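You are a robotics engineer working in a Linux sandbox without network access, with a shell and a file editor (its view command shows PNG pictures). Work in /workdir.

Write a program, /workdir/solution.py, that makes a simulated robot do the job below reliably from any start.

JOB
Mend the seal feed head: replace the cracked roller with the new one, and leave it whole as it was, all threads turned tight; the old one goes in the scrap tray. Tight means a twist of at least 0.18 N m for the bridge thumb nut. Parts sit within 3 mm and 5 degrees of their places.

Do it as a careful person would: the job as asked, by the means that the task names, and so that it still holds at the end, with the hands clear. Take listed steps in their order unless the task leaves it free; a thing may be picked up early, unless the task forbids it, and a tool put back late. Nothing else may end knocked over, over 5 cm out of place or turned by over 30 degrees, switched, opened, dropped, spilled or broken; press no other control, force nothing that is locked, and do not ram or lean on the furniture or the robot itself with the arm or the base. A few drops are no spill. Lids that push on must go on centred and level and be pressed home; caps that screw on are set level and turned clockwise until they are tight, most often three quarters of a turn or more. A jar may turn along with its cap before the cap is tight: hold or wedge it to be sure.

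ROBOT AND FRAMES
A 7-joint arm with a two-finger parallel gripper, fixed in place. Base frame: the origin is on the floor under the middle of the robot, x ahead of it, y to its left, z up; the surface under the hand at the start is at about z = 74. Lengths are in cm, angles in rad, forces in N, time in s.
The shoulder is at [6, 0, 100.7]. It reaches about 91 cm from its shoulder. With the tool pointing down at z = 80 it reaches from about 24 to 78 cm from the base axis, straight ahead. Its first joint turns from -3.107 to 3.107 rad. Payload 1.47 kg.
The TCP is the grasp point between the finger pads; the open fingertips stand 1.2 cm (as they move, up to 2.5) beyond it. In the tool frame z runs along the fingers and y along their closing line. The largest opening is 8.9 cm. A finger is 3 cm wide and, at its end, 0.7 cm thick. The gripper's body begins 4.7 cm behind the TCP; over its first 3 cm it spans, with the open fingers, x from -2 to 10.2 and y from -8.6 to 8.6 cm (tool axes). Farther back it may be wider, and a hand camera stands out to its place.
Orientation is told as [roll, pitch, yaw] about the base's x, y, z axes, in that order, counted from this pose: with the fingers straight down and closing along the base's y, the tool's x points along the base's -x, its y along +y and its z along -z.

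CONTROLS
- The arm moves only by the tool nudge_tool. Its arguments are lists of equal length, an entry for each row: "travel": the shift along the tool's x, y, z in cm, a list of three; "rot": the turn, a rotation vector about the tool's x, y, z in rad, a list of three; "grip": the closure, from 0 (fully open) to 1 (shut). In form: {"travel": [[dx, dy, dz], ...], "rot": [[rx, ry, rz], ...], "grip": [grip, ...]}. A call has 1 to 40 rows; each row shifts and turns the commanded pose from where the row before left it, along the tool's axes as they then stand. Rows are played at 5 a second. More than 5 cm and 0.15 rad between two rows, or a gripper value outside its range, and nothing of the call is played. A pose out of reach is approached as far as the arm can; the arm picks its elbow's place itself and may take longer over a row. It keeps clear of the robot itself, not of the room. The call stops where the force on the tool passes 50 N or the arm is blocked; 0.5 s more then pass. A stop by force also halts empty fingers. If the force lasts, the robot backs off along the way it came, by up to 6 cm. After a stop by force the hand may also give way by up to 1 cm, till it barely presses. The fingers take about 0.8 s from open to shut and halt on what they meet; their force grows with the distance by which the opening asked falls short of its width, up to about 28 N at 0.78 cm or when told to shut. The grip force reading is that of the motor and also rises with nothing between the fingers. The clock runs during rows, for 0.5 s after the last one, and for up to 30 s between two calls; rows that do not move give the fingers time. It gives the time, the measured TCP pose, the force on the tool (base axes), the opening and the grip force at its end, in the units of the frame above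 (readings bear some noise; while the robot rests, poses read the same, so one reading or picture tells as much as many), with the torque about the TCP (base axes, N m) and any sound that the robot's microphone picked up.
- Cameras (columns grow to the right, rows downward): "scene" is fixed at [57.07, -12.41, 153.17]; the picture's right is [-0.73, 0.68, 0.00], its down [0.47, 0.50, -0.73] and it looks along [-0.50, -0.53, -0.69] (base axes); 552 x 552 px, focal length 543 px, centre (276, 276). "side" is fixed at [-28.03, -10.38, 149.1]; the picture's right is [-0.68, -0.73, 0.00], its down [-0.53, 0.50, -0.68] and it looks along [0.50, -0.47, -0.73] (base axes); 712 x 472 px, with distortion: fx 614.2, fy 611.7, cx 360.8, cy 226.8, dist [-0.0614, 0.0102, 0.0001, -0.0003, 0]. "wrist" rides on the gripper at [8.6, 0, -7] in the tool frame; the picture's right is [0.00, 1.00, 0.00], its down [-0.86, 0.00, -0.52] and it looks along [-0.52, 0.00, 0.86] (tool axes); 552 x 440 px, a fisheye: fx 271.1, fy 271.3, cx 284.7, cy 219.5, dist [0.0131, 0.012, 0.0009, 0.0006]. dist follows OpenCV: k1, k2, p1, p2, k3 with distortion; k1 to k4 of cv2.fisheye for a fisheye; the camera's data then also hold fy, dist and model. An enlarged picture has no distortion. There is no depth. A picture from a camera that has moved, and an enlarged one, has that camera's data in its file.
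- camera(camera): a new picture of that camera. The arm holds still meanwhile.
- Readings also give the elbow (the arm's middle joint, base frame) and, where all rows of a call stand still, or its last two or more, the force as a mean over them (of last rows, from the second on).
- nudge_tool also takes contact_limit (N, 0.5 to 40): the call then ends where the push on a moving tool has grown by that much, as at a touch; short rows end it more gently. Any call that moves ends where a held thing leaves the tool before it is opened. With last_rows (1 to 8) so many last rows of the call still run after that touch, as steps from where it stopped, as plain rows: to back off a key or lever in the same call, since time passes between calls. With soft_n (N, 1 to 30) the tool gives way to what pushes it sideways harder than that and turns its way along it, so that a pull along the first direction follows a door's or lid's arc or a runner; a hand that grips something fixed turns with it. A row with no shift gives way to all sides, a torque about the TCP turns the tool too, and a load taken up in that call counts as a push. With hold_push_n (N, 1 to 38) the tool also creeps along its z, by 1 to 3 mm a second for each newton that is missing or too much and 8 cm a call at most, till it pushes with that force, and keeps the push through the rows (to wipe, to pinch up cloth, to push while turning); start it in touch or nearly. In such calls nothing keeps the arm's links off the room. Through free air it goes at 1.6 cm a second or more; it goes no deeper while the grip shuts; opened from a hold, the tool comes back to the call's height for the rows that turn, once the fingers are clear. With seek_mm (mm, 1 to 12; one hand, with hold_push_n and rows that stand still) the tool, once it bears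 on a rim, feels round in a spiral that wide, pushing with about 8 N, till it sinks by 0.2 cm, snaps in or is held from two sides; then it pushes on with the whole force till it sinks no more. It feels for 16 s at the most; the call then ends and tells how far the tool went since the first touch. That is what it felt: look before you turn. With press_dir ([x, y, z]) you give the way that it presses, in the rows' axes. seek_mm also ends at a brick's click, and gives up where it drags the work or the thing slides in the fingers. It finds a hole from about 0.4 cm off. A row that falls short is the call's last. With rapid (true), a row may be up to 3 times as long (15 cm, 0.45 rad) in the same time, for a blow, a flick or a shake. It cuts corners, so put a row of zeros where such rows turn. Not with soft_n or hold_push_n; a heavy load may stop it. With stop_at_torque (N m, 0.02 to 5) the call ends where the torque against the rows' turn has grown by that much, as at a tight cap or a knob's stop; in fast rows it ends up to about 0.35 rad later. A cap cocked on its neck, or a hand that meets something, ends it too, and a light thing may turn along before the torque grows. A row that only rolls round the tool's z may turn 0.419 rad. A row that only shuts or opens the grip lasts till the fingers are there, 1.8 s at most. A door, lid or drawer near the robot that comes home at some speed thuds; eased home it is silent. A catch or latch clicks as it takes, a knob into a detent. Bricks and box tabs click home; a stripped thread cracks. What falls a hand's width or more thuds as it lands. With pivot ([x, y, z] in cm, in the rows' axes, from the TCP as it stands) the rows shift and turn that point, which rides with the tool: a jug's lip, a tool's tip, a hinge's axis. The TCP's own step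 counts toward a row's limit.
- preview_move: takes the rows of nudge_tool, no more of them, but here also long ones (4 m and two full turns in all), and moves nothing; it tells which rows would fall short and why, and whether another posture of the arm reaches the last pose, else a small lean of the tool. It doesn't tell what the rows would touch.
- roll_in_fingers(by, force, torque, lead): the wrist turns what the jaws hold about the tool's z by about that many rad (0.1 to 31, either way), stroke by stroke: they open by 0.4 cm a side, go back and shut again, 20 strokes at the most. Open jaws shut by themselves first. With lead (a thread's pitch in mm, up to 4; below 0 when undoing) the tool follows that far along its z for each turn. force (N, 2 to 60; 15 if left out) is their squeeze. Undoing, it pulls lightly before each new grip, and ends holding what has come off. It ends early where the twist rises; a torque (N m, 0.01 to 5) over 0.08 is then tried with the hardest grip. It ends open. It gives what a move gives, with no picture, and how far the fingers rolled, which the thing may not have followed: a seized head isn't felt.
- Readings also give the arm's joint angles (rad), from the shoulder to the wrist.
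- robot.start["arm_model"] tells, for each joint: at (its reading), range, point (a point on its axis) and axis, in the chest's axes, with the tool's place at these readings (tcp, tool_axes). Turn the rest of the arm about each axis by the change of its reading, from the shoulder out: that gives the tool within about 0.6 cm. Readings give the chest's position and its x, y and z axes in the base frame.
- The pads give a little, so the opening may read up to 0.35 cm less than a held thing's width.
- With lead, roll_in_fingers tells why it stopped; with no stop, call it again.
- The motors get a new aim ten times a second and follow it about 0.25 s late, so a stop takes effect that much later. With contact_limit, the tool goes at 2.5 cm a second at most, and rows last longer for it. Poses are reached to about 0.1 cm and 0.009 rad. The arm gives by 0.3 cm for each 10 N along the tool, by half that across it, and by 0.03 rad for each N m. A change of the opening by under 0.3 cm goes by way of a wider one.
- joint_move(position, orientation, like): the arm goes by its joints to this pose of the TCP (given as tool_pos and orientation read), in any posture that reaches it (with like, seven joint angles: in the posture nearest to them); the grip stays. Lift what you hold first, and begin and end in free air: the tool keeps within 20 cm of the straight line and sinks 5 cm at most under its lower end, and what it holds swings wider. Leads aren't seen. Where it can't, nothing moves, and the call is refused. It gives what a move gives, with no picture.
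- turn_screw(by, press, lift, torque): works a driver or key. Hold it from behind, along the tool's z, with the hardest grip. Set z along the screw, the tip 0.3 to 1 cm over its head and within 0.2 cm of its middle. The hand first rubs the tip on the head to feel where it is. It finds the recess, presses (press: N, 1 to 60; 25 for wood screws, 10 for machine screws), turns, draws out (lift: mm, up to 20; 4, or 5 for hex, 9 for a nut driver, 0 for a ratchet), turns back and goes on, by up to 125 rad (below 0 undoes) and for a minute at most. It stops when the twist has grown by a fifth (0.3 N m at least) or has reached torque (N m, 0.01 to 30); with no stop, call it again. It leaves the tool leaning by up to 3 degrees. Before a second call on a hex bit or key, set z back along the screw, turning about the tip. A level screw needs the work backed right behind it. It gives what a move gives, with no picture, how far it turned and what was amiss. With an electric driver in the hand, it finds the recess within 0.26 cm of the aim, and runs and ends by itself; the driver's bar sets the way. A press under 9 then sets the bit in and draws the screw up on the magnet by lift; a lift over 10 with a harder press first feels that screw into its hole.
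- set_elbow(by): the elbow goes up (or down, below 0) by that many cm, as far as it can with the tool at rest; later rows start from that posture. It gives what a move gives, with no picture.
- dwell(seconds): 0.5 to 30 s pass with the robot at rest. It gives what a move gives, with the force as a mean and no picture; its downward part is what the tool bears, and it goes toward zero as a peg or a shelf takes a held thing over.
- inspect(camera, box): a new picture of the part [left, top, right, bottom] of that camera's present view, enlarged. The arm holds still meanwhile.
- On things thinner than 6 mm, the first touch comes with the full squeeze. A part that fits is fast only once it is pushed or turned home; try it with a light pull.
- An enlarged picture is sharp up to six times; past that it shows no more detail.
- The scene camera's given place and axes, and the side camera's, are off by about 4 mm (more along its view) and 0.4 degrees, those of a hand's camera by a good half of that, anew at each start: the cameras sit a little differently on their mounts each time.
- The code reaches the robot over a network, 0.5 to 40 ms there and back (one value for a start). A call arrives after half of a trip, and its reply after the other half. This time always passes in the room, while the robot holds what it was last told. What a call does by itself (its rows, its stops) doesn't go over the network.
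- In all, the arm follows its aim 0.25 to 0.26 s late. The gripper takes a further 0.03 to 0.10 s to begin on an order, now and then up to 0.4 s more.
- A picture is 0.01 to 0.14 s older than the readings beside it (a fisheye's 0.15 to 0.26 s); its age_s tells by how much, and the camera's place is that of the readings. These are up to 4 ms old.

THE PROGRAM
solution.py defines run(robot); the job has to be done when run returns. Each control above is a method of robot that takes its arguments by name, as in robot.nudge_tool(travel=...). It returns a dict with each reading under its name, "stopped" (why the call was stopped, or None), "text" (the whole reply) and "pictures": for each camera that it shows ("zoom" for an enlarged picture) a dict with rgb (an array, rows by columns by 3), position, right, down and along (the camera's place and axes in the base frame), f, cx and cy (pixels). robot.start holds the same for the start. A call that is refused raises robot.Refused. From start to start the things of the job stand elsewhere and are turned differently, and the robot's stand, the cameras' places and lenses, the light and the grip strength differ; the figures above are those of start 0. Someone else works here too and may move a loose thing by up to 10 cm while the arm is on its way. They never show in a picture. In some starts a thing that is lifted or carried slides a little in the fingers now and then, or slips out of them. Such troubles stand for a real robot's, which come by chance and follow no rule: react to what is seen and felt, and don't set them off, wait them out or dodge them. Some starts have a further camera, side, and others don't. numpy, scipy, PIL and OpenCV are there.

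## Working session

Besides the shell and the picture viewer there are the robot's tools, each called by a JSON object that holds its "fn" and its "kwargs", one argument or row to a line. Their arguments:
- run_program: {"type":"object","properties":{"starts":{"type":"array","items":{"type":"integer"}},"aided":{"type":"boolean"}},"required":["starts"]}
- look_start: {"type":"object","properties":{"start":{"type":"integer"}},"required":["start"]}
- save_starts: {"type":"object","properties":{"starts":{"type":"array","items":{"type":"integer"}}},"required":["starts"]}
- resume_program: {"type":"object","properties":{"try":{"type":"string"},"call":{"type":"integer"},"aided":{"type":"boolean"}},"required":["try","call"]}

Start 0 reads:
time_s: 0.0
tool_pos: [15.31, -50.59, 104.57]
orientation: [0.0, 0.0, 0.0]
force: [-0.2, 0.0, 0.6]
ft_torque: [0.01, 0.03, 0.01]
opening: 8.89
grip_force: 0.1
joint angles: [-1.374, 0.12, -0.017, 1.67, 0.002, 1.351, 1.752]
elbow: [7.71, -8.58, 129.24]
chest position: [-0.0, -0.01, 100.71]
chest axes: [[1.0, 0.0, 0.0], [0.0, 1.0, 0.0], [0.0, 0.0, 1.0]]
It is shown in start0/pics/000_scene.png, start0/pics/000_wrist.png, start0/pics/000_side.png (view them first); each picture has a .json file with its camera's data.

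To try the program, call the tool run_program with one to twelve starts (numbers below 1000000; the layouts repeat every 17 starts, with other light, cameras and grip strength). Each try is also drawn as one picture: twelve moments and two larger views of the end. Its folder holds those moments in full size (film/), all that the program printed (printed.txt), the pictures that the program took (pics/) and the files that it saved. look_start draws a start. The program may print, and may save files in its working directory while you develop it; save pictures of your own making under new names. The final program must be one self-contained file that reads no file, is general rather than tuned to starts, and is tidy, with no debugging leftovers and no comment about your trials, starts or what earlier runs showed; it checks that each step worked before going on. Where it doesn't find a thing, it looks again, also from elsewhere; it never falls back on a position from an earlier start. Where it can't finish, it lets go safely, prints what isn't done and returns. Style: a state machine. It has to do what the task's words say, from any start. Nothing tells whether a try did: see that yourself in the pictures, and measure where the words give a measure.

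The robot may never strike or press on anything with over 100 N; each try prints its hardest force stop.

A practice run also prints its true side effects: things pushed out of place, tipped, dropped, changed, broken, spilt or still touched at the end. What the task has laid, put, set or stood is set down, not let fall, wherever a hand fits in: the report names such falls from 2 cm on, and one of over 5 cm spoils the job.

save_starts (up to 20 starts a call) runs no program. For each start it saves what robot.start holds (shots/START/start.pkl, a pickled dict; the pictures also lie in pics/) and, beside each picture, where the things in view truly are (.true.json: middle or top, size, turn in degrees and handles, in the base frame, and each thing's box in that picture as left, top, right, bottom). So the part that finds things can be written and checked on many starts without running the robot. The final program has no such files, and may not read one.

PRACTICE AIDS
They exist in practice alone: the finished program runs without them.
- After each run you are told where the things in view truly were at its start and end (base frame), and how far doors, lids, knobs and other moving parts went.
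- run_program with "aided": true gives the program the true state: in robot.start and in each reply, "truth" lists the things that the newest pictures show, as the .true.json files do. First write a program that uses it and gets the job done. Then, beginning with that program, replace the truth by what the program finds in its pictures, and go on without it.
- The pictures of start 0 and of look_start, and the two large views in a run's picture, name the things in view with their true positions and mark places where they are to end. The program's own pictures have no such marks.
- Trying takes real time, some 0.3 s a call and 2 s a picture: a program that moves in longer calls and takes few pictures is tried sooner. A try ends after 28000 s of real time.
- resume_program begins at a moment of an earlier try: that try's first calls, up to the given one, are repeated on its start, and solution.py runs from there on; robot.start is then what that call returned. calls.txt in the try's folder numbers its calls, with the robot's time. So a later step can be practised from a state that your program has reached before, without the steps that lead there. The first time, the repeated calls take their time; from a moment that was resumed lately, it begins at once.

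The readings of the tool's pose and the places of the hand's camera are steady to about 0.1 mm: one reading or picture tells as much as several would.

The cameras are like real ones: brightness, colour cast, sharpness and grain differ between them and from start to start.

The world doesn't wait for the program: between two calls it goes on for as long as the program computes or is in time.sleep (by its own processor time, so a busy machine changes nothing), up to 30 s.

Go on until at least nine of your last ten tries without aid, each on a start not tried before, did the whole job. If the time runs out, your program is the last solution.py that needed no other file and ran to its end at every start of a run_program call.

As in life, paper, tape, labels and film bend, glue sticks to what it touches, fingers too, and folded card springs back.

```bash
cd /workdir; ls -laR . | head -50; cat start0/pics/*.json
```

```text
.:
total 16
drwxr-xr-x  4 agent agent 4096 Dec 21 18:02 .
drwxr-xr-x 22 root  root  4096 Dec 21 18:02 ..
drwxr-xr-x  2 agent agent 4096 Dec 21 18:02 pics
drwxr-xr-x  3 agent agent 4096 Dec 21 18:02 start0

./pics:
total 8
drwxr-xr-x 2 agent agent 4096 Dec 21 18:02 .
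drwxr-xr-x 4 agent agent 4096 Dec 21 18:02 ..

./start0:
total 12
drwxr-xr-x 3 agent agent 4096 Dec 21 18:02 .
drwxr-xr-x 4 agent agent 4096 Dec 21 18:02 ..
drwxr-xr-x 2 agent agent 4096 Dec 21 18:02 pics

./start0/pics:
total 1048
drwxr-xr-x 2 agent agent   4096 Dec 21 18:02 .
drwxr-xr-x 3 agent agent   4096 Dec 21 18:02 ..
-rw-r--r-- 1 agent agent    197 Jan  1  1970 000_scene.json
-rw-r--r-- 1 agent agent 374119 Jan  1  1970 000_scene.png
-rw-r--r-- 1 agent agent    276 Jan  1  1970 000_side.json
-rw-r--r-- 1 agent agent 382482 Jan  1  1970 000_side.png
-rw-r--r-- 1 agent agent    263 Jan  1  1970 000_wrist.json
-rw-r--r-- 1 agent agent 289641 Jan  1  1970 000_wrist.png
{"position": [57.07, -12.41, 153.17], "right": [-0.7292, 0.6842, 0.0], "down": [0.4712, 0.5022, -0.7252], "along": [-0.4962, -0.5288, -0.6886], "f": 543.0, "cx": 276.0, "cy": 276.0, "age_s": 0.045}{"position": [-28.03, -10.38, 149.1], "right": [-0.684, -0.7295, 0.0], "down": [-0.5329, 0.4997, -0.6828], "along": [0.4981, -0.4671, -0.7306], "f": 614.2, "cx": 360.8, "cy": 226.8, "fy": 611.7, "dist": [-0.0614, 0.0102, 0.0001, -0.0003, 0], "model": "radial", "age_s": 0.077}{"position": [6.74, -50.55, 111.64], "right": [0.0003, 1.0, 0.0008], "down": [0.856, -0.0007, 0.517], "along": [0.517, 0.0005, -0.856], "f": 271.1, "cx": 284.7, "cy": 219.5, "fy": 271.3, "dist": [0.0131, 0.012, 0.0009, 0.0006], "model": "fisheye", "age_s": 0.184}
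```

View /workdir/start0/pics/000_scene.png

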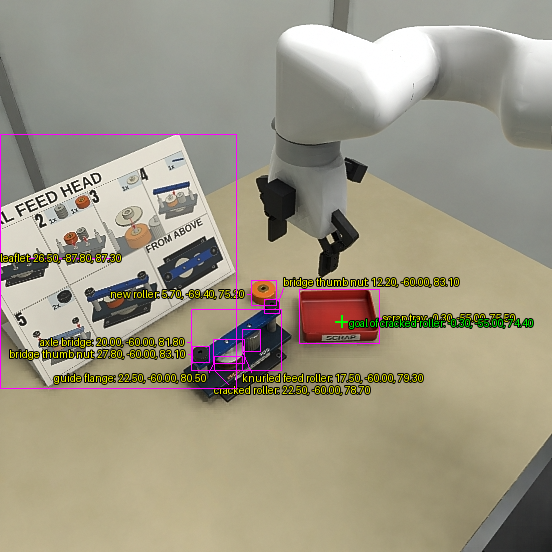

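View /workdir/start0/pics/000_wrist.png

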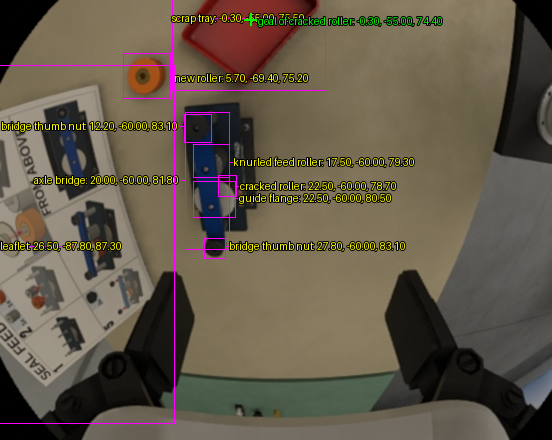

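View /workdir/start0/pics/000_side.png

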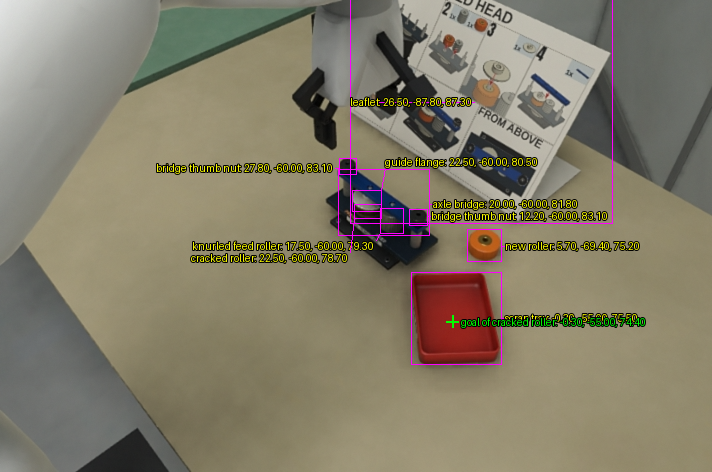

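{"fn": "save_starts", "kwargs": {
  "starts": [0,1,2,3,4,5,6,7,8,9,10,11,12,13,14,15,16]
}}

```text
shots/0: start.pkl, pics/000_scene.true.json, pics/000_wrist.true.json, pics/000_side.true.json
shots/1: start.pkl, pics/000_scene.true.json, pics/000_wrist.true.json, pics/000_side.true.json
shots/2: start.pkl, pics/000_scene.true.json, pics/000_wrist.true.json, pics/000_side.true.json
shots/3: start.pkl, pics/000_scene.true.json, pics/000_wrist.true.json, pics/000_side.true.json
shots/4: start.pkl, pics/000_scene.true.json, pics/000_wrist.true.json, pics/000_side.true.json
shots/5: start.pkl, pics/000_scene.true.json, pics/000_wrist.true.json, pics/000_side.true.json
shots/6: start.pkl, pics/000_scene.true.json, pics/000_wrist.true.json, pics/000_side.true.json
shots/7: start.pkl, pics/000_scene.true.json, pics/000_wrist.true.json, pics/000_side.true.json
shots/8: start.pkl, pics/000_scene.true.json, pics/000_wrist.true.json, pics/000_side.true.json
shots/9: start.pkl, pics/000_scene.true.json, pics/000_wrist.true.json, pics/000_side.true.json
shots/10: start.pkl, pics/000_scene.true.json, pics/000_wrist.true.json, pics/000_side.true.json
shots/11: start.pkl, pics/000_scene.true.json, pics/000_wrist.true.json, pics/000_side.true.json
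shots/12: start.pkl, pics/000_scene.true.json, pics/000_wrist.true.json, pics/000_side.true.json
shots/13: start.pkl, pics/000_scene.true.json, pics/000_wrist.true.json, pics/000_side.true.json
shots/14: start.pkl, pics/000_scene.true.json, pics/000_wrist.true.json, pics/000_side.true.json
shots/15: start.pkl, pics/000_scene.true.json, pics/000_wrist.true.json, pics/000_side.true.json
shots/16: start.pkl, pics/000_scene.true.json, pics/000_wrist.true.json, pics/000_side.true.json
```

```bash
cd /workdir; nproc; free -g; python3 -c "import cv2, scipy, numpy, sys; print(cv2.__version__, scipy.__version__, numpy.__version__, sys.version)"; pip list 2>/dev/null
```

```text
2
               total        used        free      shared  buff/cache   available
Mem:               3           0           3           0           0           3
Swap:              0           0           0
4.12.0 1.16.1 2.3.5 3.13.15 (main, Aug  5 2026, 12:25:43) [GCC 15.3.0]
```

```bash
cd /workdir; ls shots/0 shots/0/pics; cat shots/0/pics/000_scene.true.json; echo; python3 -c "
import pickle
s=pickle.load(open('shots/0/start.pkl','rb'))
for k,v in s.items():
    if k=='pictures':
        for c,p in v.items(): print(c,{a:(b.shape if hasattr(b,'shape') and b.ndim>1 else b) for a,b in p.items()})
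    else: print(k,repr(v))
"
```

```text
shots/0:
pics
start.pkl

shots/0/pics:
000_scene.json
000_scene.png
000_scene.true.json
000_side.json
000_side.png
000_side.true.json
000_wrist.json
000_wrist.png
000_wrist.true.json
{"time_s": 0.0, "things": [{"name": "new roller", "centre": [5.7, -69.4, 75.2], "size": [5.0, 5.0, 2.4], "yaw": 152.0, "tilt": 0, "foot_top_z": [74.0, 76.4], "box": [251, 280, 276, 305]}, {"name": "knurled feed roller", "centre": [17.5, -60.0, 79.3], "size": [3.6, 3.4, 3.6], "yaw": -180.0, "tilt": 0, "foot_top_z": [77.5, 81.1], "box": [242, 329, 260, 351]}, {"name": "guide flange", "centre": [22.5, -60.0, 80.5], "size": [5.6, 5.3, 1.2], "yaw": 180.0, "tilt": 0, "foot_top_z": [79.9, 81.1], "box": [213, 339, 244, 363]}, {"name": "axle bridge", "centre": [20.0, -60.0, 81.8], "size": [18.0, 2.4, 1.0], "yaw": -180.0, "tilt": 0, "foot_top_z": [81.3, 82.3], "box": [191, 309, 281, 370]}, {"name": "bridge thumb nut", "centre": [27.8, -60.0, 83.1], "size": [2.6, 2.5, 1.6], "yaw": -180.0, "tilt": 0, "foot_top_z": [82.3, 83.9], "box": [192, 346, 209, 362]}, {"name": "bridge thumb nut", "centre": [12.2, -60.0, 83.1], "size": [2.6, 2.5, 1.6], "yaw": -180.0, "tilt": 0, "foot_top_z": [82.3, 83.9], "box": [264, 299, 279, 313]}, {"name": "cracked roller", "centre": [22.5, -60.0, 78.7], "size": [5.0, 5.0, 2.4], "yaw": 180.0, "tilt": 0, "foot_top_z": [77.5, 79.9], "box": [214, 356, 242, 370]}, {"name": "scrap", "top": [-0.3, -55.0, 74.4], "size": [13.4, 10.4], "yaw": 139.0}, {"name": "scrap tray", "centre": [-0.3, -55.0, 75.5], "size": [14.0, 11.0, 3.0], "yaw": 139.0, "tilt": 0, "foot_top_z": [74.0, 77.0], "box": [299, 289, 379, 343]}, {"name": "leaflet", "centre": [26.5, -87.8, 87.3], "size": [42.0, 19.3, 26.5], "yaw": -180.0, "tilt": 0, "foot_top_z": [74.0, 100.5], "box":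 [0, 134, 236, 388]}]}
stopped None
text 'time_s: 0.0\ntool_pos: [15.31, -50.59, 104.57]\norientation: [0.0, 0.0, 0.0]\nforce: [-0.2, 0.0, 0.6]\nft_torque: [0.01, 0.03, 0.01]\nopening: 8.89\ngrip_force: 0.1\njoint angles: [-1.374, 0.12, -0.017, 1.67, 0.002, 1.351, 1.752]\nelbow: [7.71, -8.58, 129.24]\nchest position: [-0.0, -0.01, 100.71]\nchest axes: [[1.0, 0.0, 0.0], [0.0, 1.0, 0.0], [0.0, 0.0, 1.0]]'
time_s 0.0
tool_pos [15.31, -50.59, 104.57]
orientation [0.0, 0.0, 0.0]
force [-0.2, 0.0, 0.6]
ft_torque [0.01, 0.03, 0.01]
opening 8.89
grip_force 0.1
joint angles [-1.374, 0.12, -0.017, 1.67, 0.002, 1.351, 1.752]
elbow [7.71, -8.58, 129.24]
chest position [-0.0, -0.01, 100.71]
chest axes [[1.0, 0.0, 0.0], [0.0, 1.0, 0.0], [0.0, 0.0, 1.0]]
scene {'position': array([ 57.07, -12.41, 153.17]), 'right': array([-0.7292,  0.6842,  0.    ]), 'down': array([ 0.4712,  0.5022, -0.7252]), 'along': array([-0.4962, -0.5288, -0.6886]), 'f': 543.0, 'cx': 276.0, 'cy': 276.0, 'age_s': 0.045, 'rgb': (552, 552, 3)}
wrist {'position': array([  6.74, -50.55, 111.64]), 'right': array([3.e-04, 1.e+00, 8.e-04]), 'down': array([ 8.56e-01, -7.00e-04,  5.17e-01]), 'along': array([ 5.17e-01,  5.00e-04, -8.56e-01]), 'f': 271.1, 'cx': 284.7, 'cy': 219.5, 'fy': 271.3, 'dist': array([0.0131, 0.012 , 0.0009, 0.0006]), 'model': 'fisheye', 'age_s': 0.184, 'rgb': (440, 552, 3)}
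side {'position': array([-28.03, -10.38, 149.1 ]), 'right': array([-0.684 , -0.7295,  0.    ]), 'down': array([-0.5329,  0.4997, -0.6828]), 'along': array([ 0.4981, -0.4671, -0.7306]), 'f': 614.2, 'cx': 360.8, 'cy': 226.8, 'fy': 611.7, 'dist': array([-0.0614,  0.0102,  0.0001, -0.0003,  0.    ]), 'model': 'radial', 'age_s': 0.077, 'rgb': (472, 712, 3)}
arm_model {'at': [-1.3727, 0.12078, -0.01676, 1.66976, 0.00192, 1.35106, 1.75179], 'range': [[-3.05433, 3.05433], [-2.02458, 2.05949], [-3.05433, 3.05433], [-0.05236, 3.15905], [-3.05433, 3.05433], [-1.65806, 3.10669], [-3.05433, 3.05433]], 'point': [[6.0, 0.0, 0.0], [6.0, 0.0, 0.0], [6.69, -3.46, 29.09], [7.63, -8.59, 28.45], [13.97, -43.13, 28.55], [13.97, -43.13, 28.55], [15.34, -50.6, 18.86]], 'axis': [[0.0, 0.0, 1.0], [0.9805, 0.1968, 0.0], [0.0237, -0.1181, 0.9927], [0.9836, 0.1805, -0.002], [0.1757, -0.96, -0.2179], [0.9837, 0.1801, -0.0001], [0.0, -0.0001, -1.0]], 'slides': [False, False, False, False, False, False, False], 'tcp': [15.34, -50.6, 3.88], 'tool_axes': [[-1.0, -0.0001, 0.0], [-0.0001, 1.0, -0.0001], [0.0, -0.0001, -1.0]]}
```

```bash
cd /workdir; cat > /tmp/a.py <<'E'
import pickle, json, glob
for i in range(17):
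    s=pickle.load(open(f'shots/{i}/start.pkl','rb'))
    print(i, s['tool_pos'], s['orientation'], list(s['pictures']), s['pictures']['scene']['position'], s.get('chest_position', s.get('chest position')))
    seen={}
    for f in glob.glob(f'shots/{i}/pics/*.true.json'):
        d=json.load(open(f))
        for t in (d if isinstance(d,list) else d.get('things',d)):
            seen[json.dumps({k:v for k,v in t.items() if k!='box'})]=1
    for k in sorted(seen): print('   ',k)
E
python3 /tmp/a.py | head -60
```

```text
0 [15.31, -50.59, 104.57] [0.0, 0.0, 0.0] ['scene', 'wrist', 'side'] [ 57.07 -12.41 153.17] [-0.0, -0.01, 100.71]
    {"name": "axle bridge", "centre": [20.0, -60.0, 81.8], "size": [18.0, 2.4, 1.0], "yaw": -180.0, "tilt": 0, "foot_top_z": [81.3, 82.3]}
    {"name": "bridge thumb nut", "centre": [12.2, -60.0, 83.1], "size": [2.6, 2.5, 1.6], "yaw": -180.0, "tilt": 0, "foot_top_z": [82.3, 83.9]}
    {"name": "bridge thumb nut", "centre": [27.8, -60.0, 83.1], "size": [2.6, 2.5, 1.6], "yaw": -180.0, "tilt": 0, "foot_top_z": [82.3, 83.9]}
    {"name": "cracked roller", "centre": [22.5, -60.0, 78.7], "size": [5.0, 5.0, 2.4], "yaw": 180.0, "tilt": 0, "foot_top_z": [77.5, 79.9]}
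    {"name": "guide flange", "centre": [22.5, -60.0, 80.5], "size": [5.6, 5.3, 1.2], "yaw": 180.0, "tilt": 0, "foot_top_z": [79.9, 81.1]}
    {"name": "knurled feed roller", "centre": [17.5, -60.0, 79.3], "size": [3.6, 3.4, 3.6], "yaw": -180.0, "tilt": 0, "foot_top_z": [77.5, 81.1]}
    {"name": "leaflet", "centre": [26.5, -87.8, 87.3], "size": [42.0, 19.3, 26.5], "yaw": -180.0, "tilt": 0, "foot_top_z": [74.0, 100.5]}
    {"name": "new roller", "centre": [5.7, -69.4, 75.2], "size": [5.0, 5.0, 2.4], "yaw": 152.0, "tilt": 0, "foot_top_z": [74.0, 76.4]}
    {"name": "scrap tray", "centre": [-0.3, -55.0, 75.5], "size": [14.0, 11.0, 3.0], "yaw": 139.0, "tilt": 0, "foot_top_z": [74.0, 77.0]}
    {"name": "scrap", "top": [-0.3, -55.0, 74.4], "size": [13.4, 10.4], "yaw": 139.0}
1 [45.95, -27.21, 102.63] [0.0, 0.0, 0.0] ['scene', 'wrist', 'side'] [ 28.98  44.51 153.79] [-0.01, -0.01, 100.7]
    {"name": "axle bridge", "centre": [65.0, 15.0, 81.8], "size": [18.0, 2.4, 1.0], "yaw": -90.0, "tilt": 0, "foot_top_z": [81.3, 82.3]}
    {"name": "bridge thumb nut", "centre": [65.0, 22.8, 83.1], "size": [2.6, 2.5, 1.6], "yaw": -90.0, "tilt": 0, "foot_top_z": [82.3, 83.9]}
    {"name": "bridge thumb nut", "centre": [65.0, 7.2, 83.1], "size": [2.6, 2.5, 1.6], "yaw": -90.0, "tilt": 0, "foot_top_z": [82.3, 83.9]}
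    {"name": "cracked roller", "centre": [65.0, 17.5, 78.7], "size": [5.0, 5.0, 2.4], "yaw": -90.0, "tilt": 0, "foot_top_z": [77.5, 79.9]}
    {"name": "guide flange", "centre": [65.0, 17.5, 80.5], "size": [5.6, 5.3, 1.2], "yaw": -90.0, "tilt": 0, "foot_top_z": [79.9, 81.1]}
    {"name": "knurled feed roller", "centre": [65.0, 12.5, 79.3], "size": [3.6, 3.4, 3.6], "yaw": -90.0, "tilt": 0, "foot_top_z": [77.5, 81.1]}
    {"name": "new roller", "centre": [74.2, -11.0, 75.2], "size": [5.0, 5.0, 2.4], "yaw": -103.0, "tilt": 0, "foot_top_z": [74.0, 76.4]}
    {"name": "scrap tray", "centre": [58.0, -11.1, 75.5], "size": [14.0, 11.0, 3.0], "yaw": -59.0, "tilt": 0, "foot_top_z": [74.0, 77.0]}
    {"name": "scrap", "top": [58.0, -11.1, 74.4], "size": [13.4, 10.4], "yaw": -59.0}
2 [23.36, 27.14, 108.25] [0.0, 0.0, 0.0] ['scene', 'wrist', 'side'] [  5.27 -38.94 146.52] [-0.0, -0.01, 100.69]
    {"name": "axle bridge", "centre": [65.0, 20.0, 81.8], "size": [18.0, 2.4, 1.0], "yaw": -90.0, "tilt": 0, "foot_top_z": [81.3, 82.3]}
    {"name": "bridge thumb nut", "centre": [65.0, 12.2, 83.1], "size": [2.6, 2.5, 1.6], "yaw": -90.0, "tilt": 0, "foot_top_z": [82.3, 83.9]}
    {"name": "bridge thumb nut", "centre": [65.0, 27.8, 83.1], "size": [2.6, 2.5, 1.6], "yaw": -90.0, "tilt": 0, "foot_top_z": [82.3, 83.9]}
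    {"name": "cracked roller", "centre": [65.0, 22.5, 78.7], "size": [5.0, 5.0, 2.4], "yaw": -90.0, "tilt": 0, "foot_top_z": [77.5, 79.9]}
    {"name": "guide flange", "centre": [65.0, 22.5, 80.5], "size": [5.6, 5.3, 1.2], "yaw": -90.0, "tilt": 0, "foot_top_z": [79.9, 81.1]}
    {"name": "knurled feed roller", "centre": [65.0, 17.5, 79.3], "size": [3.6, 3.4, 3.6], "yaw": -90.0, "tilt": 0, "foot_top_z": [77.5, 81.1]}
    {"name": "new roller", "centre": [53.4, 14.2, 75.2], "size": [5.0, 5.0, 2.4], "yaw": -178.0, "tilt": 0, "foot_top_z": [74.0, 76.4]}
    {"name": "scrap", "top": [50.4, -7.8, 74.4], "size": [13.4, 10.4], "yaw": -121.0}
3 [46.07, 4.38, 107.5] [0.0, 0.0, 0.0] ['scene', 'wrist', 'side'] [ 35.22  62.45 163.21] [0.01, 0.0, 100.7]
    {"name": "axle bridge", "centre": [65.0, 25.0, 81.8], "size": [18.0, 2.4, 1.0], "yaw": -90.0, "tilt": 0, "foot_top_z": [81.3, 82.3]}
    {"name": "bridge thumb nut", "centre": [65.0, 17.2, 83.1], "size": [2.6, 2.5, 1.6], "yaw": -90.0, "tilt": 0, "foot_top_z": [82.3, 83.9]}
    {"name": "bridge thumb nut", "centre": [65.0, 32.8, 83.1], "size": [2.6, 2.5, 1.6], "yaw": -90.0, "tilt": 0, "foot_top_z": [82.3, 83.9]}
    {"name": "cracked roller", "centre": [65.0, 27.5, 78.7], "size": [5.0, 5.0, 2.4], "yaw": -90.0, "tilt": 0, "foot_top_z": [77.5, 79.9]}
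    {"name": "guide flange", "centre": [65.0, 27.5, 80.5], "size": [5.6, 5.3, 1.2], "yaw": -90.0, "tilt": 0, "foot_top_z": [79.9, 81.1]}
    {"name": "knurled feed roller", "centre": [65.0, 22.5, 79.3], "size": [3.6, 3.4, 3.6], "yaw": -90.0, "tilt": 0, "foot_top_z": [77.5, 81.1]}
    {"name": "new roller", "centre": [72.4, 8.7, 75.2], "size": [5.0, 5.0, 2.4], "yaw": -90.0, "tilt": 0, "foot_top_z": [74.0, 76.4]}
    {"name": "scrap tray", "centre": [53.9, -1.5, 75.5], "size": [14.0, 11.0, 3.0], "yaw": -56.0, "tilt": 0, "foot_top_z": [74.0, 77.0]}
    {"name": "scrap", "top": [53.9, -1.5, 74.4], "size": [13.4, 10.4], "yaw": -56.0}
4 [45.03, -10.71, 105.13] [0.0, 0.0, 0.0] ['scene', 'wrist', 'side'] [ -8.96  54.03 147.3 ] [-0.02, -0.01, 100.7]
    {"name": "axle bridge", "centre": [65.0, 0.0, 81.8], "size": [18.0, 2.4, 1.0], "yaw": -90.0, "tilt": 0, "foot_top_z": [81.3, 82.3]}
    {"name": "bridge thumb nut", "centre": [65.0, -7.8, 83.1], "size": [2.6, 2.5, 1.6], "yaw": -90.0, "tilt": 0, "foot_top_z": [82.3, 83.9]}
    {"name": "bridge thumb nut", "centre": [65.0, 7.8, 83.1], "size": [2.6, 2.5, 1.6], "yaw": -90.0, "tilt": 0, "foot_top_z": [82.3, 83.9]}
    {"name": "cracked roller", "centre": [65.0, 2.5, 78.7], "size": [5.0, 5.0, 2.4], "yaw": -90.0, "tilt": 0, "foot_top_z": [77.5, 79.9]}
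    {"name": "guide flange", "centre": [65.0, 2.5, 80.5], "size": [5.6, 5.3, 1.2], "yaw": -90.0, "tilt": 0, "foot_top_z": [79.9, 81.1]}
    {"name": "knurled feed roller", "centre": [65.0, -2.5, 79.3], "size": [3.6, 3.4, 3.6], "yaw": -90.0, "tilt": 0, "foot_top_z": [77.5, 81.1]}
    {"name": "new roller", "centre": [66.6, -32.3, 75.2], "size": [5.0, 5.0, 2.4], "yaw": -12.0, "tilt": 0, "foot_top_z": [74.0, 76.4]}
    {"name": "scrap tray", "centre": [65.1, -19.3, 75.5], "size": [14.0, 11.0, 3.0], "yaw": 77.0, "tilt": 0, "foot_top_z": [74.0, 77.0]}
    {"name": "scrap", "top": [65.1, -19.3, 74.4], "size": [13.4, 10.4], "yaw": 77.0}
5 [45.57, -26.0, 103.85] [0.0, 0.0, 0.0] ['scene', 'wrist', 'side'] [  7.73  33.65 157.8 ] [-0.01, -0.02, 100.72]
    {"name": "axle bridge", "centre": [65.0, 20.0, 81.8], "size": [18.0, 2.4, 1.0], "yaw": -90.0, "tilt": 0, "foot_top_z": [81.3, 82.3]}
    {"name": "bridge thumb nut", "centre": [65.0, 12.2, 83.1], "size": [2.6, 2.5, 1.6], "yaw": -90.0, "tilt": 0, "foot_top_z": [82.3, 83.9]}
    {"name": "bridge thumb nut", "centre": [65.0, 27.8, 83.1], "size": [2.6, 2.5, 1.6], "yaw": -90.0, "tilt": 0, "foot_top_z": [82.3, 83.9]}
    {"name": "cracked roller", "centre": [65.0, 22.5, 78.7], "size": [5.0, 5.0, 2.4], "yaw": -90.0, "tilt": 0, "foot_top_z": [77.5, 79.9]}
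    {"name": "guide flange", "centre": [65.0, 22.5, 80.5], "size": [5.6, 5.3, 1.2], "yaw": -90.0, "tilt": 0, "foot_top_z": [79.9, 81.1]}
    {"name": "knurled feed roller", "centre": [65.0, 17.5, 79.3], "size": [3.6, 3.4, 3.6], "yaw": -90.0, "tilt": 0, "foot_top_z": [77.5, 81.1]}
    {"name": "new roller", "centre": [63.7, 6.8, 75.2], "size": [5.0, 5.0, 2.4], "yaw": -125.0, "tilt": 0, "foot_top_z": [74.0, 76.4]}
    {"name": "scrap tray", "centre": [48.6, 2.7, 75.5], "size": [14.0, 11.0, 3.0], "yaw": -71.0, "tilt": 0, "foot_top_z": [74.0, 77.0]}
    {"name": "scrap", "top": [48.6, 2.7, 74.4], "size": [13.4, 10.4], "yaw": -71.0}Traceback (most recent call last):
  File "/tmp/a.py", line 10, in <module>
    for k in sorted(seen): print('   ',k)
                           ~~~~~^^^^^^^^^
BrokenPipeError: [Errno 32] Broken pipe
```

```bash
cd /workdir; cat > /tmp/a.py <<'E'
import pickle, json, glob
import numpy as np, cv2
ims=[];imw=[];ims2=[]
for i in range(17):
    s=pickle.load(open(f'shots/{i}/start.pkl','rb'))
    seen={}
    for f in glob.glob(f'shots/{i}/pics/*.true.json'):
        d=json.load(open(f))
        for t in d['things']:
            if 'centre' in t: seen[t['name']]=(t['centre'][:2],t['yaw'])
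    print(i, s['tool_pos'], list(s['pictures']), s['pictures']['scene']['position'], s['pictures']['scene']['f'], s['pictures']['scene']['rgb'].shape, s['pictures']['scene'].get('model'))
    print('    ',{k:seen.get(k) for k in ['axle bridge','cracked roller','new roller','scrap tray','leaflet']})
    ims.append(cv2.resize(s['pictures']['scene']['rgb'],(552,552)))
    imw.append(s['pictures']['wrist']['rgb'])
def sheet(l,n,name):
    while len(l)%n: l.append(np.zeros_like(l[0]))
    cv2.imwrite(name,np.vstack([np.hstack(l[i:i+n]) for i in range(0,len(l),n)])[:,:,::-1])
sheet(ims[:9],3,'/tmp/s1.png');sheet(ims[9:],3,'/tmp/s2.png')
sheet(imw[:9],3,'/tmp/w1.png')
E
python3 /tmp/a.py
```

```text
0 [15.31, -50.59, 104.57] ['scene', 'wrist', 'side'] [ 57.07 -12.41 153.17] 543.0 (552, 552, 3) None
     {'axle bridge': ([20.0, -60.0], -180.0), 'cracked roller': ([22.5, -60.0], 180.0), 'new roller': ([5.7, -69.4], 152.0), 'scrap tray': ([-0.3, -55.0], 139.0), 'leaflet': ([26.5, -87.8], -180.0)}
1 [45.95, -27.21, 102.63] ['scene', 'wrist', 'side'] [ 28.98  44.51 153.79] 519.0 (552, 552, 3) None
     {'axle bridge': ([65.0, 15.0], -90.0), 'cracked roller': ([65.0, 17.5], -90.0), 'new roller': ([74.2, -11.0], -103.0), 'scrap tray': ([58.0, -11.1], -59.0), 'leaflet': None}
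2 [23.36, 27.14, 108.25] ['scene', 'wrist', 'side'] [  5.27 -38.94 146.52] 700.8 (552, 552, 3) None
     {'axle bridge': ([65.0, 20.0], -90.0), 'cracked roller': ([65.0, 22.5], -90.0), 'new roller': ([53.4, 14.2], -178.0), 'scrap tray': None, 'leaflet': None}
3 [46.07, 4.38, 107.5] ['scene', 'wrist', 'side'] [ 35.22  62.45 163.21] 505.0 (552, 552, 3) None
     {'axle bridge': ([65.0, 25.0], -90.0), 'cracked roller': ([65.0, 27.5], -90.0), 'new roller': ([72.4, 8.7], -90.0), 'scrap tray': ([53.9, -1.5], -56.0), 'leaflet': None}
4 [45.03, -10.71, 105.13] ['scene', 'wrist', 'side'] [ -8.96  54.03 147.3 ] 758.3 (552, 552, 3) None
     {'axle bridge': ([65.0, 0.0], -90.0), 'cracked roller': ([65.0, 2.5], -90.0), 'new roller': ([66.6, -32.3], -12.0), 'scrap tray': ([65.1, -19.3], 77.0), 'leaflet': None}
5 [45.57, -26.0, 103.85] ['scene', 'wrist', 'side'] [  7.73  33.65 157.8 ] 542.6 (552, 552, 3) None
     {'axle bridge': ([65.0, 20.0], -90.0), 'cracked roller': ([65.0, 22.5], -90.0), 'new roller': ([63.7, 6.8], -125.0), 'scrap tray': ([48.6, 2.7], -71.0), 'leaflet': None}
6 [-12.29, -37.23, 105.53] ['scene', 'wrist', 'side'] [ 89.33 -13.33 137.57] 511.9 (552, 552, 3) None
     {'axle bridge': ([30.0, -60.0], -180.0), 'cracked roller': ([32.5, -60.0], 180.0), 'new roller': ([3.4, -66.7], 46.0), 'scrap tray': ([5.0, -52.4], -174.0), 'leaflet': None}
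7 [26.78, -25.09, 111.15] ['scene', 'wrist', 'side'] [ 81.36 -27.32 144.74] 498.6 (552, 552, 3) None
     {'axle bridge': ([25.0, -65.0], -180.0), 'cracked roller': ([27.5, -65.0], 180.0), 'new roller': ([23.0, -77.1], 93.0), 'scrap tray': None, 'leaflet': None}
8 [45.58, -8.02, 103.54] ['scene', 'wrist', 'side'] [114.62 -33.07 139.93] 489.4 (552, 552, 3) None
     {'axle bridge': ([70.0, 5.0], 90.0), 'cracked roller': ([70.0, 2.5], 90.0), 'new roller': ([60.6, 13.2], 151.0), 'scrap tray': None, 'leaflet': ([41.9, 6.7], 101.0)}
9 [40.75, -20.75, 111.26] ['scene', 'wrist', 'side'] [ -1.94  43.85 137.37] 549.3 (552, 552, 3) None
     {'axle bridge': ([65.0, 20.0], -90.0), 'cracked roller': ([65.0, 22.5], -90.0), 'new roller': ([66.4, 6.0], -56.0), 'scrap tray': ([48.4, -2.1], -87.0), 'leaflet': None}
10 [34.24, 31.13, 111.48] ['scene', 'wrist', 'side'] [  7.12 -69.22 164.35] 758.3 (552, 552, 3) None
     {'axle bridge': ([65.0, 20.0], -90.0), 'cracked roller': ([65.0, 22.5], -90.0), 'new roller': ([61.7, -12.2], 47.0), 'scrap tray': None, 'leaflet': None}
11 [45.23, -22.71, 111.54] ['scene', 'wrist', 'side'] [8.000e-02 5.062e+01 1.779e+02] 758.3 (552, 552, 3) None
     {'axle bridge': ([65.0, 15.0], -90.0), 'cracked roller': ([65.0, 17.5], -90.0), 'new roller': ([74.4, -5.1], 163.0), 'scrap tray': ([56.9, -2.0], 161.0), 'leaflet': None}
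12 [45.12, 8.04, 106.27] ['scene', 'wrist', 'side'] [119.08 -72.36 154.02] 758.3 (552, 552, 3) None
     {'axle bridge': ([70.0, 5.0], 90.0), 'cracked roller': ([70.0, 2.5], 90.0), 'new roller': ([60.4, -4.0], -83.0), 'scrap tray': ([67.2, 26.5], 79.0), 'leaflet': ([40.3, -0.7], 100.0)}
13 [45.85, -16.84, 102.17] ['scene', 'wrist', 'side'] [ 42.24 -64.96 148.26] 688.8 (552, 552, 3) None
     {'axle bridge': ([65.0, 0.0], -90.0), 'cracked roller': ([65.0, 2.5], -90.0), 'new roller': ([65.2, -13.8], 129.0), 'scrap tray': ([63.9, -26.3], -5.0), 'leaflet': None}
14 [44.34, -13.24, 101.86] ['scene', 'wrist', 'side'] [ 16.44  62.25 155.05] 533.3 (552, 552, 3) None
     {'axle bridge': ([65.0, 20.0], -90.0), 'cracked roller': ([65.0, 22.5], -90.0), 'new roller': ([73.3, -8.1], 113.0), 'scrap tray': ([56.9, 0.9], -73.0), 'leaflet': None}
15 [47.87, -11.57, 112.31] ['scene', 'wrist', 'side'] [ -4.23 -51.97 134.6 ] 677.8 (552, 552, 3) None
     {'axle bridge': ([65.0, 0.0], -90.0), 'cracked roller': ([65.0, 2.5], -90.0), 'new roller': ([56.8, 10.9], -5.0), 'scrap tray': ([47.1, -21.4], -81.0), 'leaflet': None}
16 [44.05, 14.14, 103.69] ['scene', 'wrist', 'side'] [ 33.51  55.28 154.04] 730.1 (552, 552, 3) None
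     {'axle bridge': ([70.0, 20.0], -90.0), 'cracked roller': ([70.0, 22.5], -90.0), 'new roller': ([81.5, 17.1], 70.0), 'scrap tray': ([75.7, 1.5], -53.0), 'leaflet': None}
```

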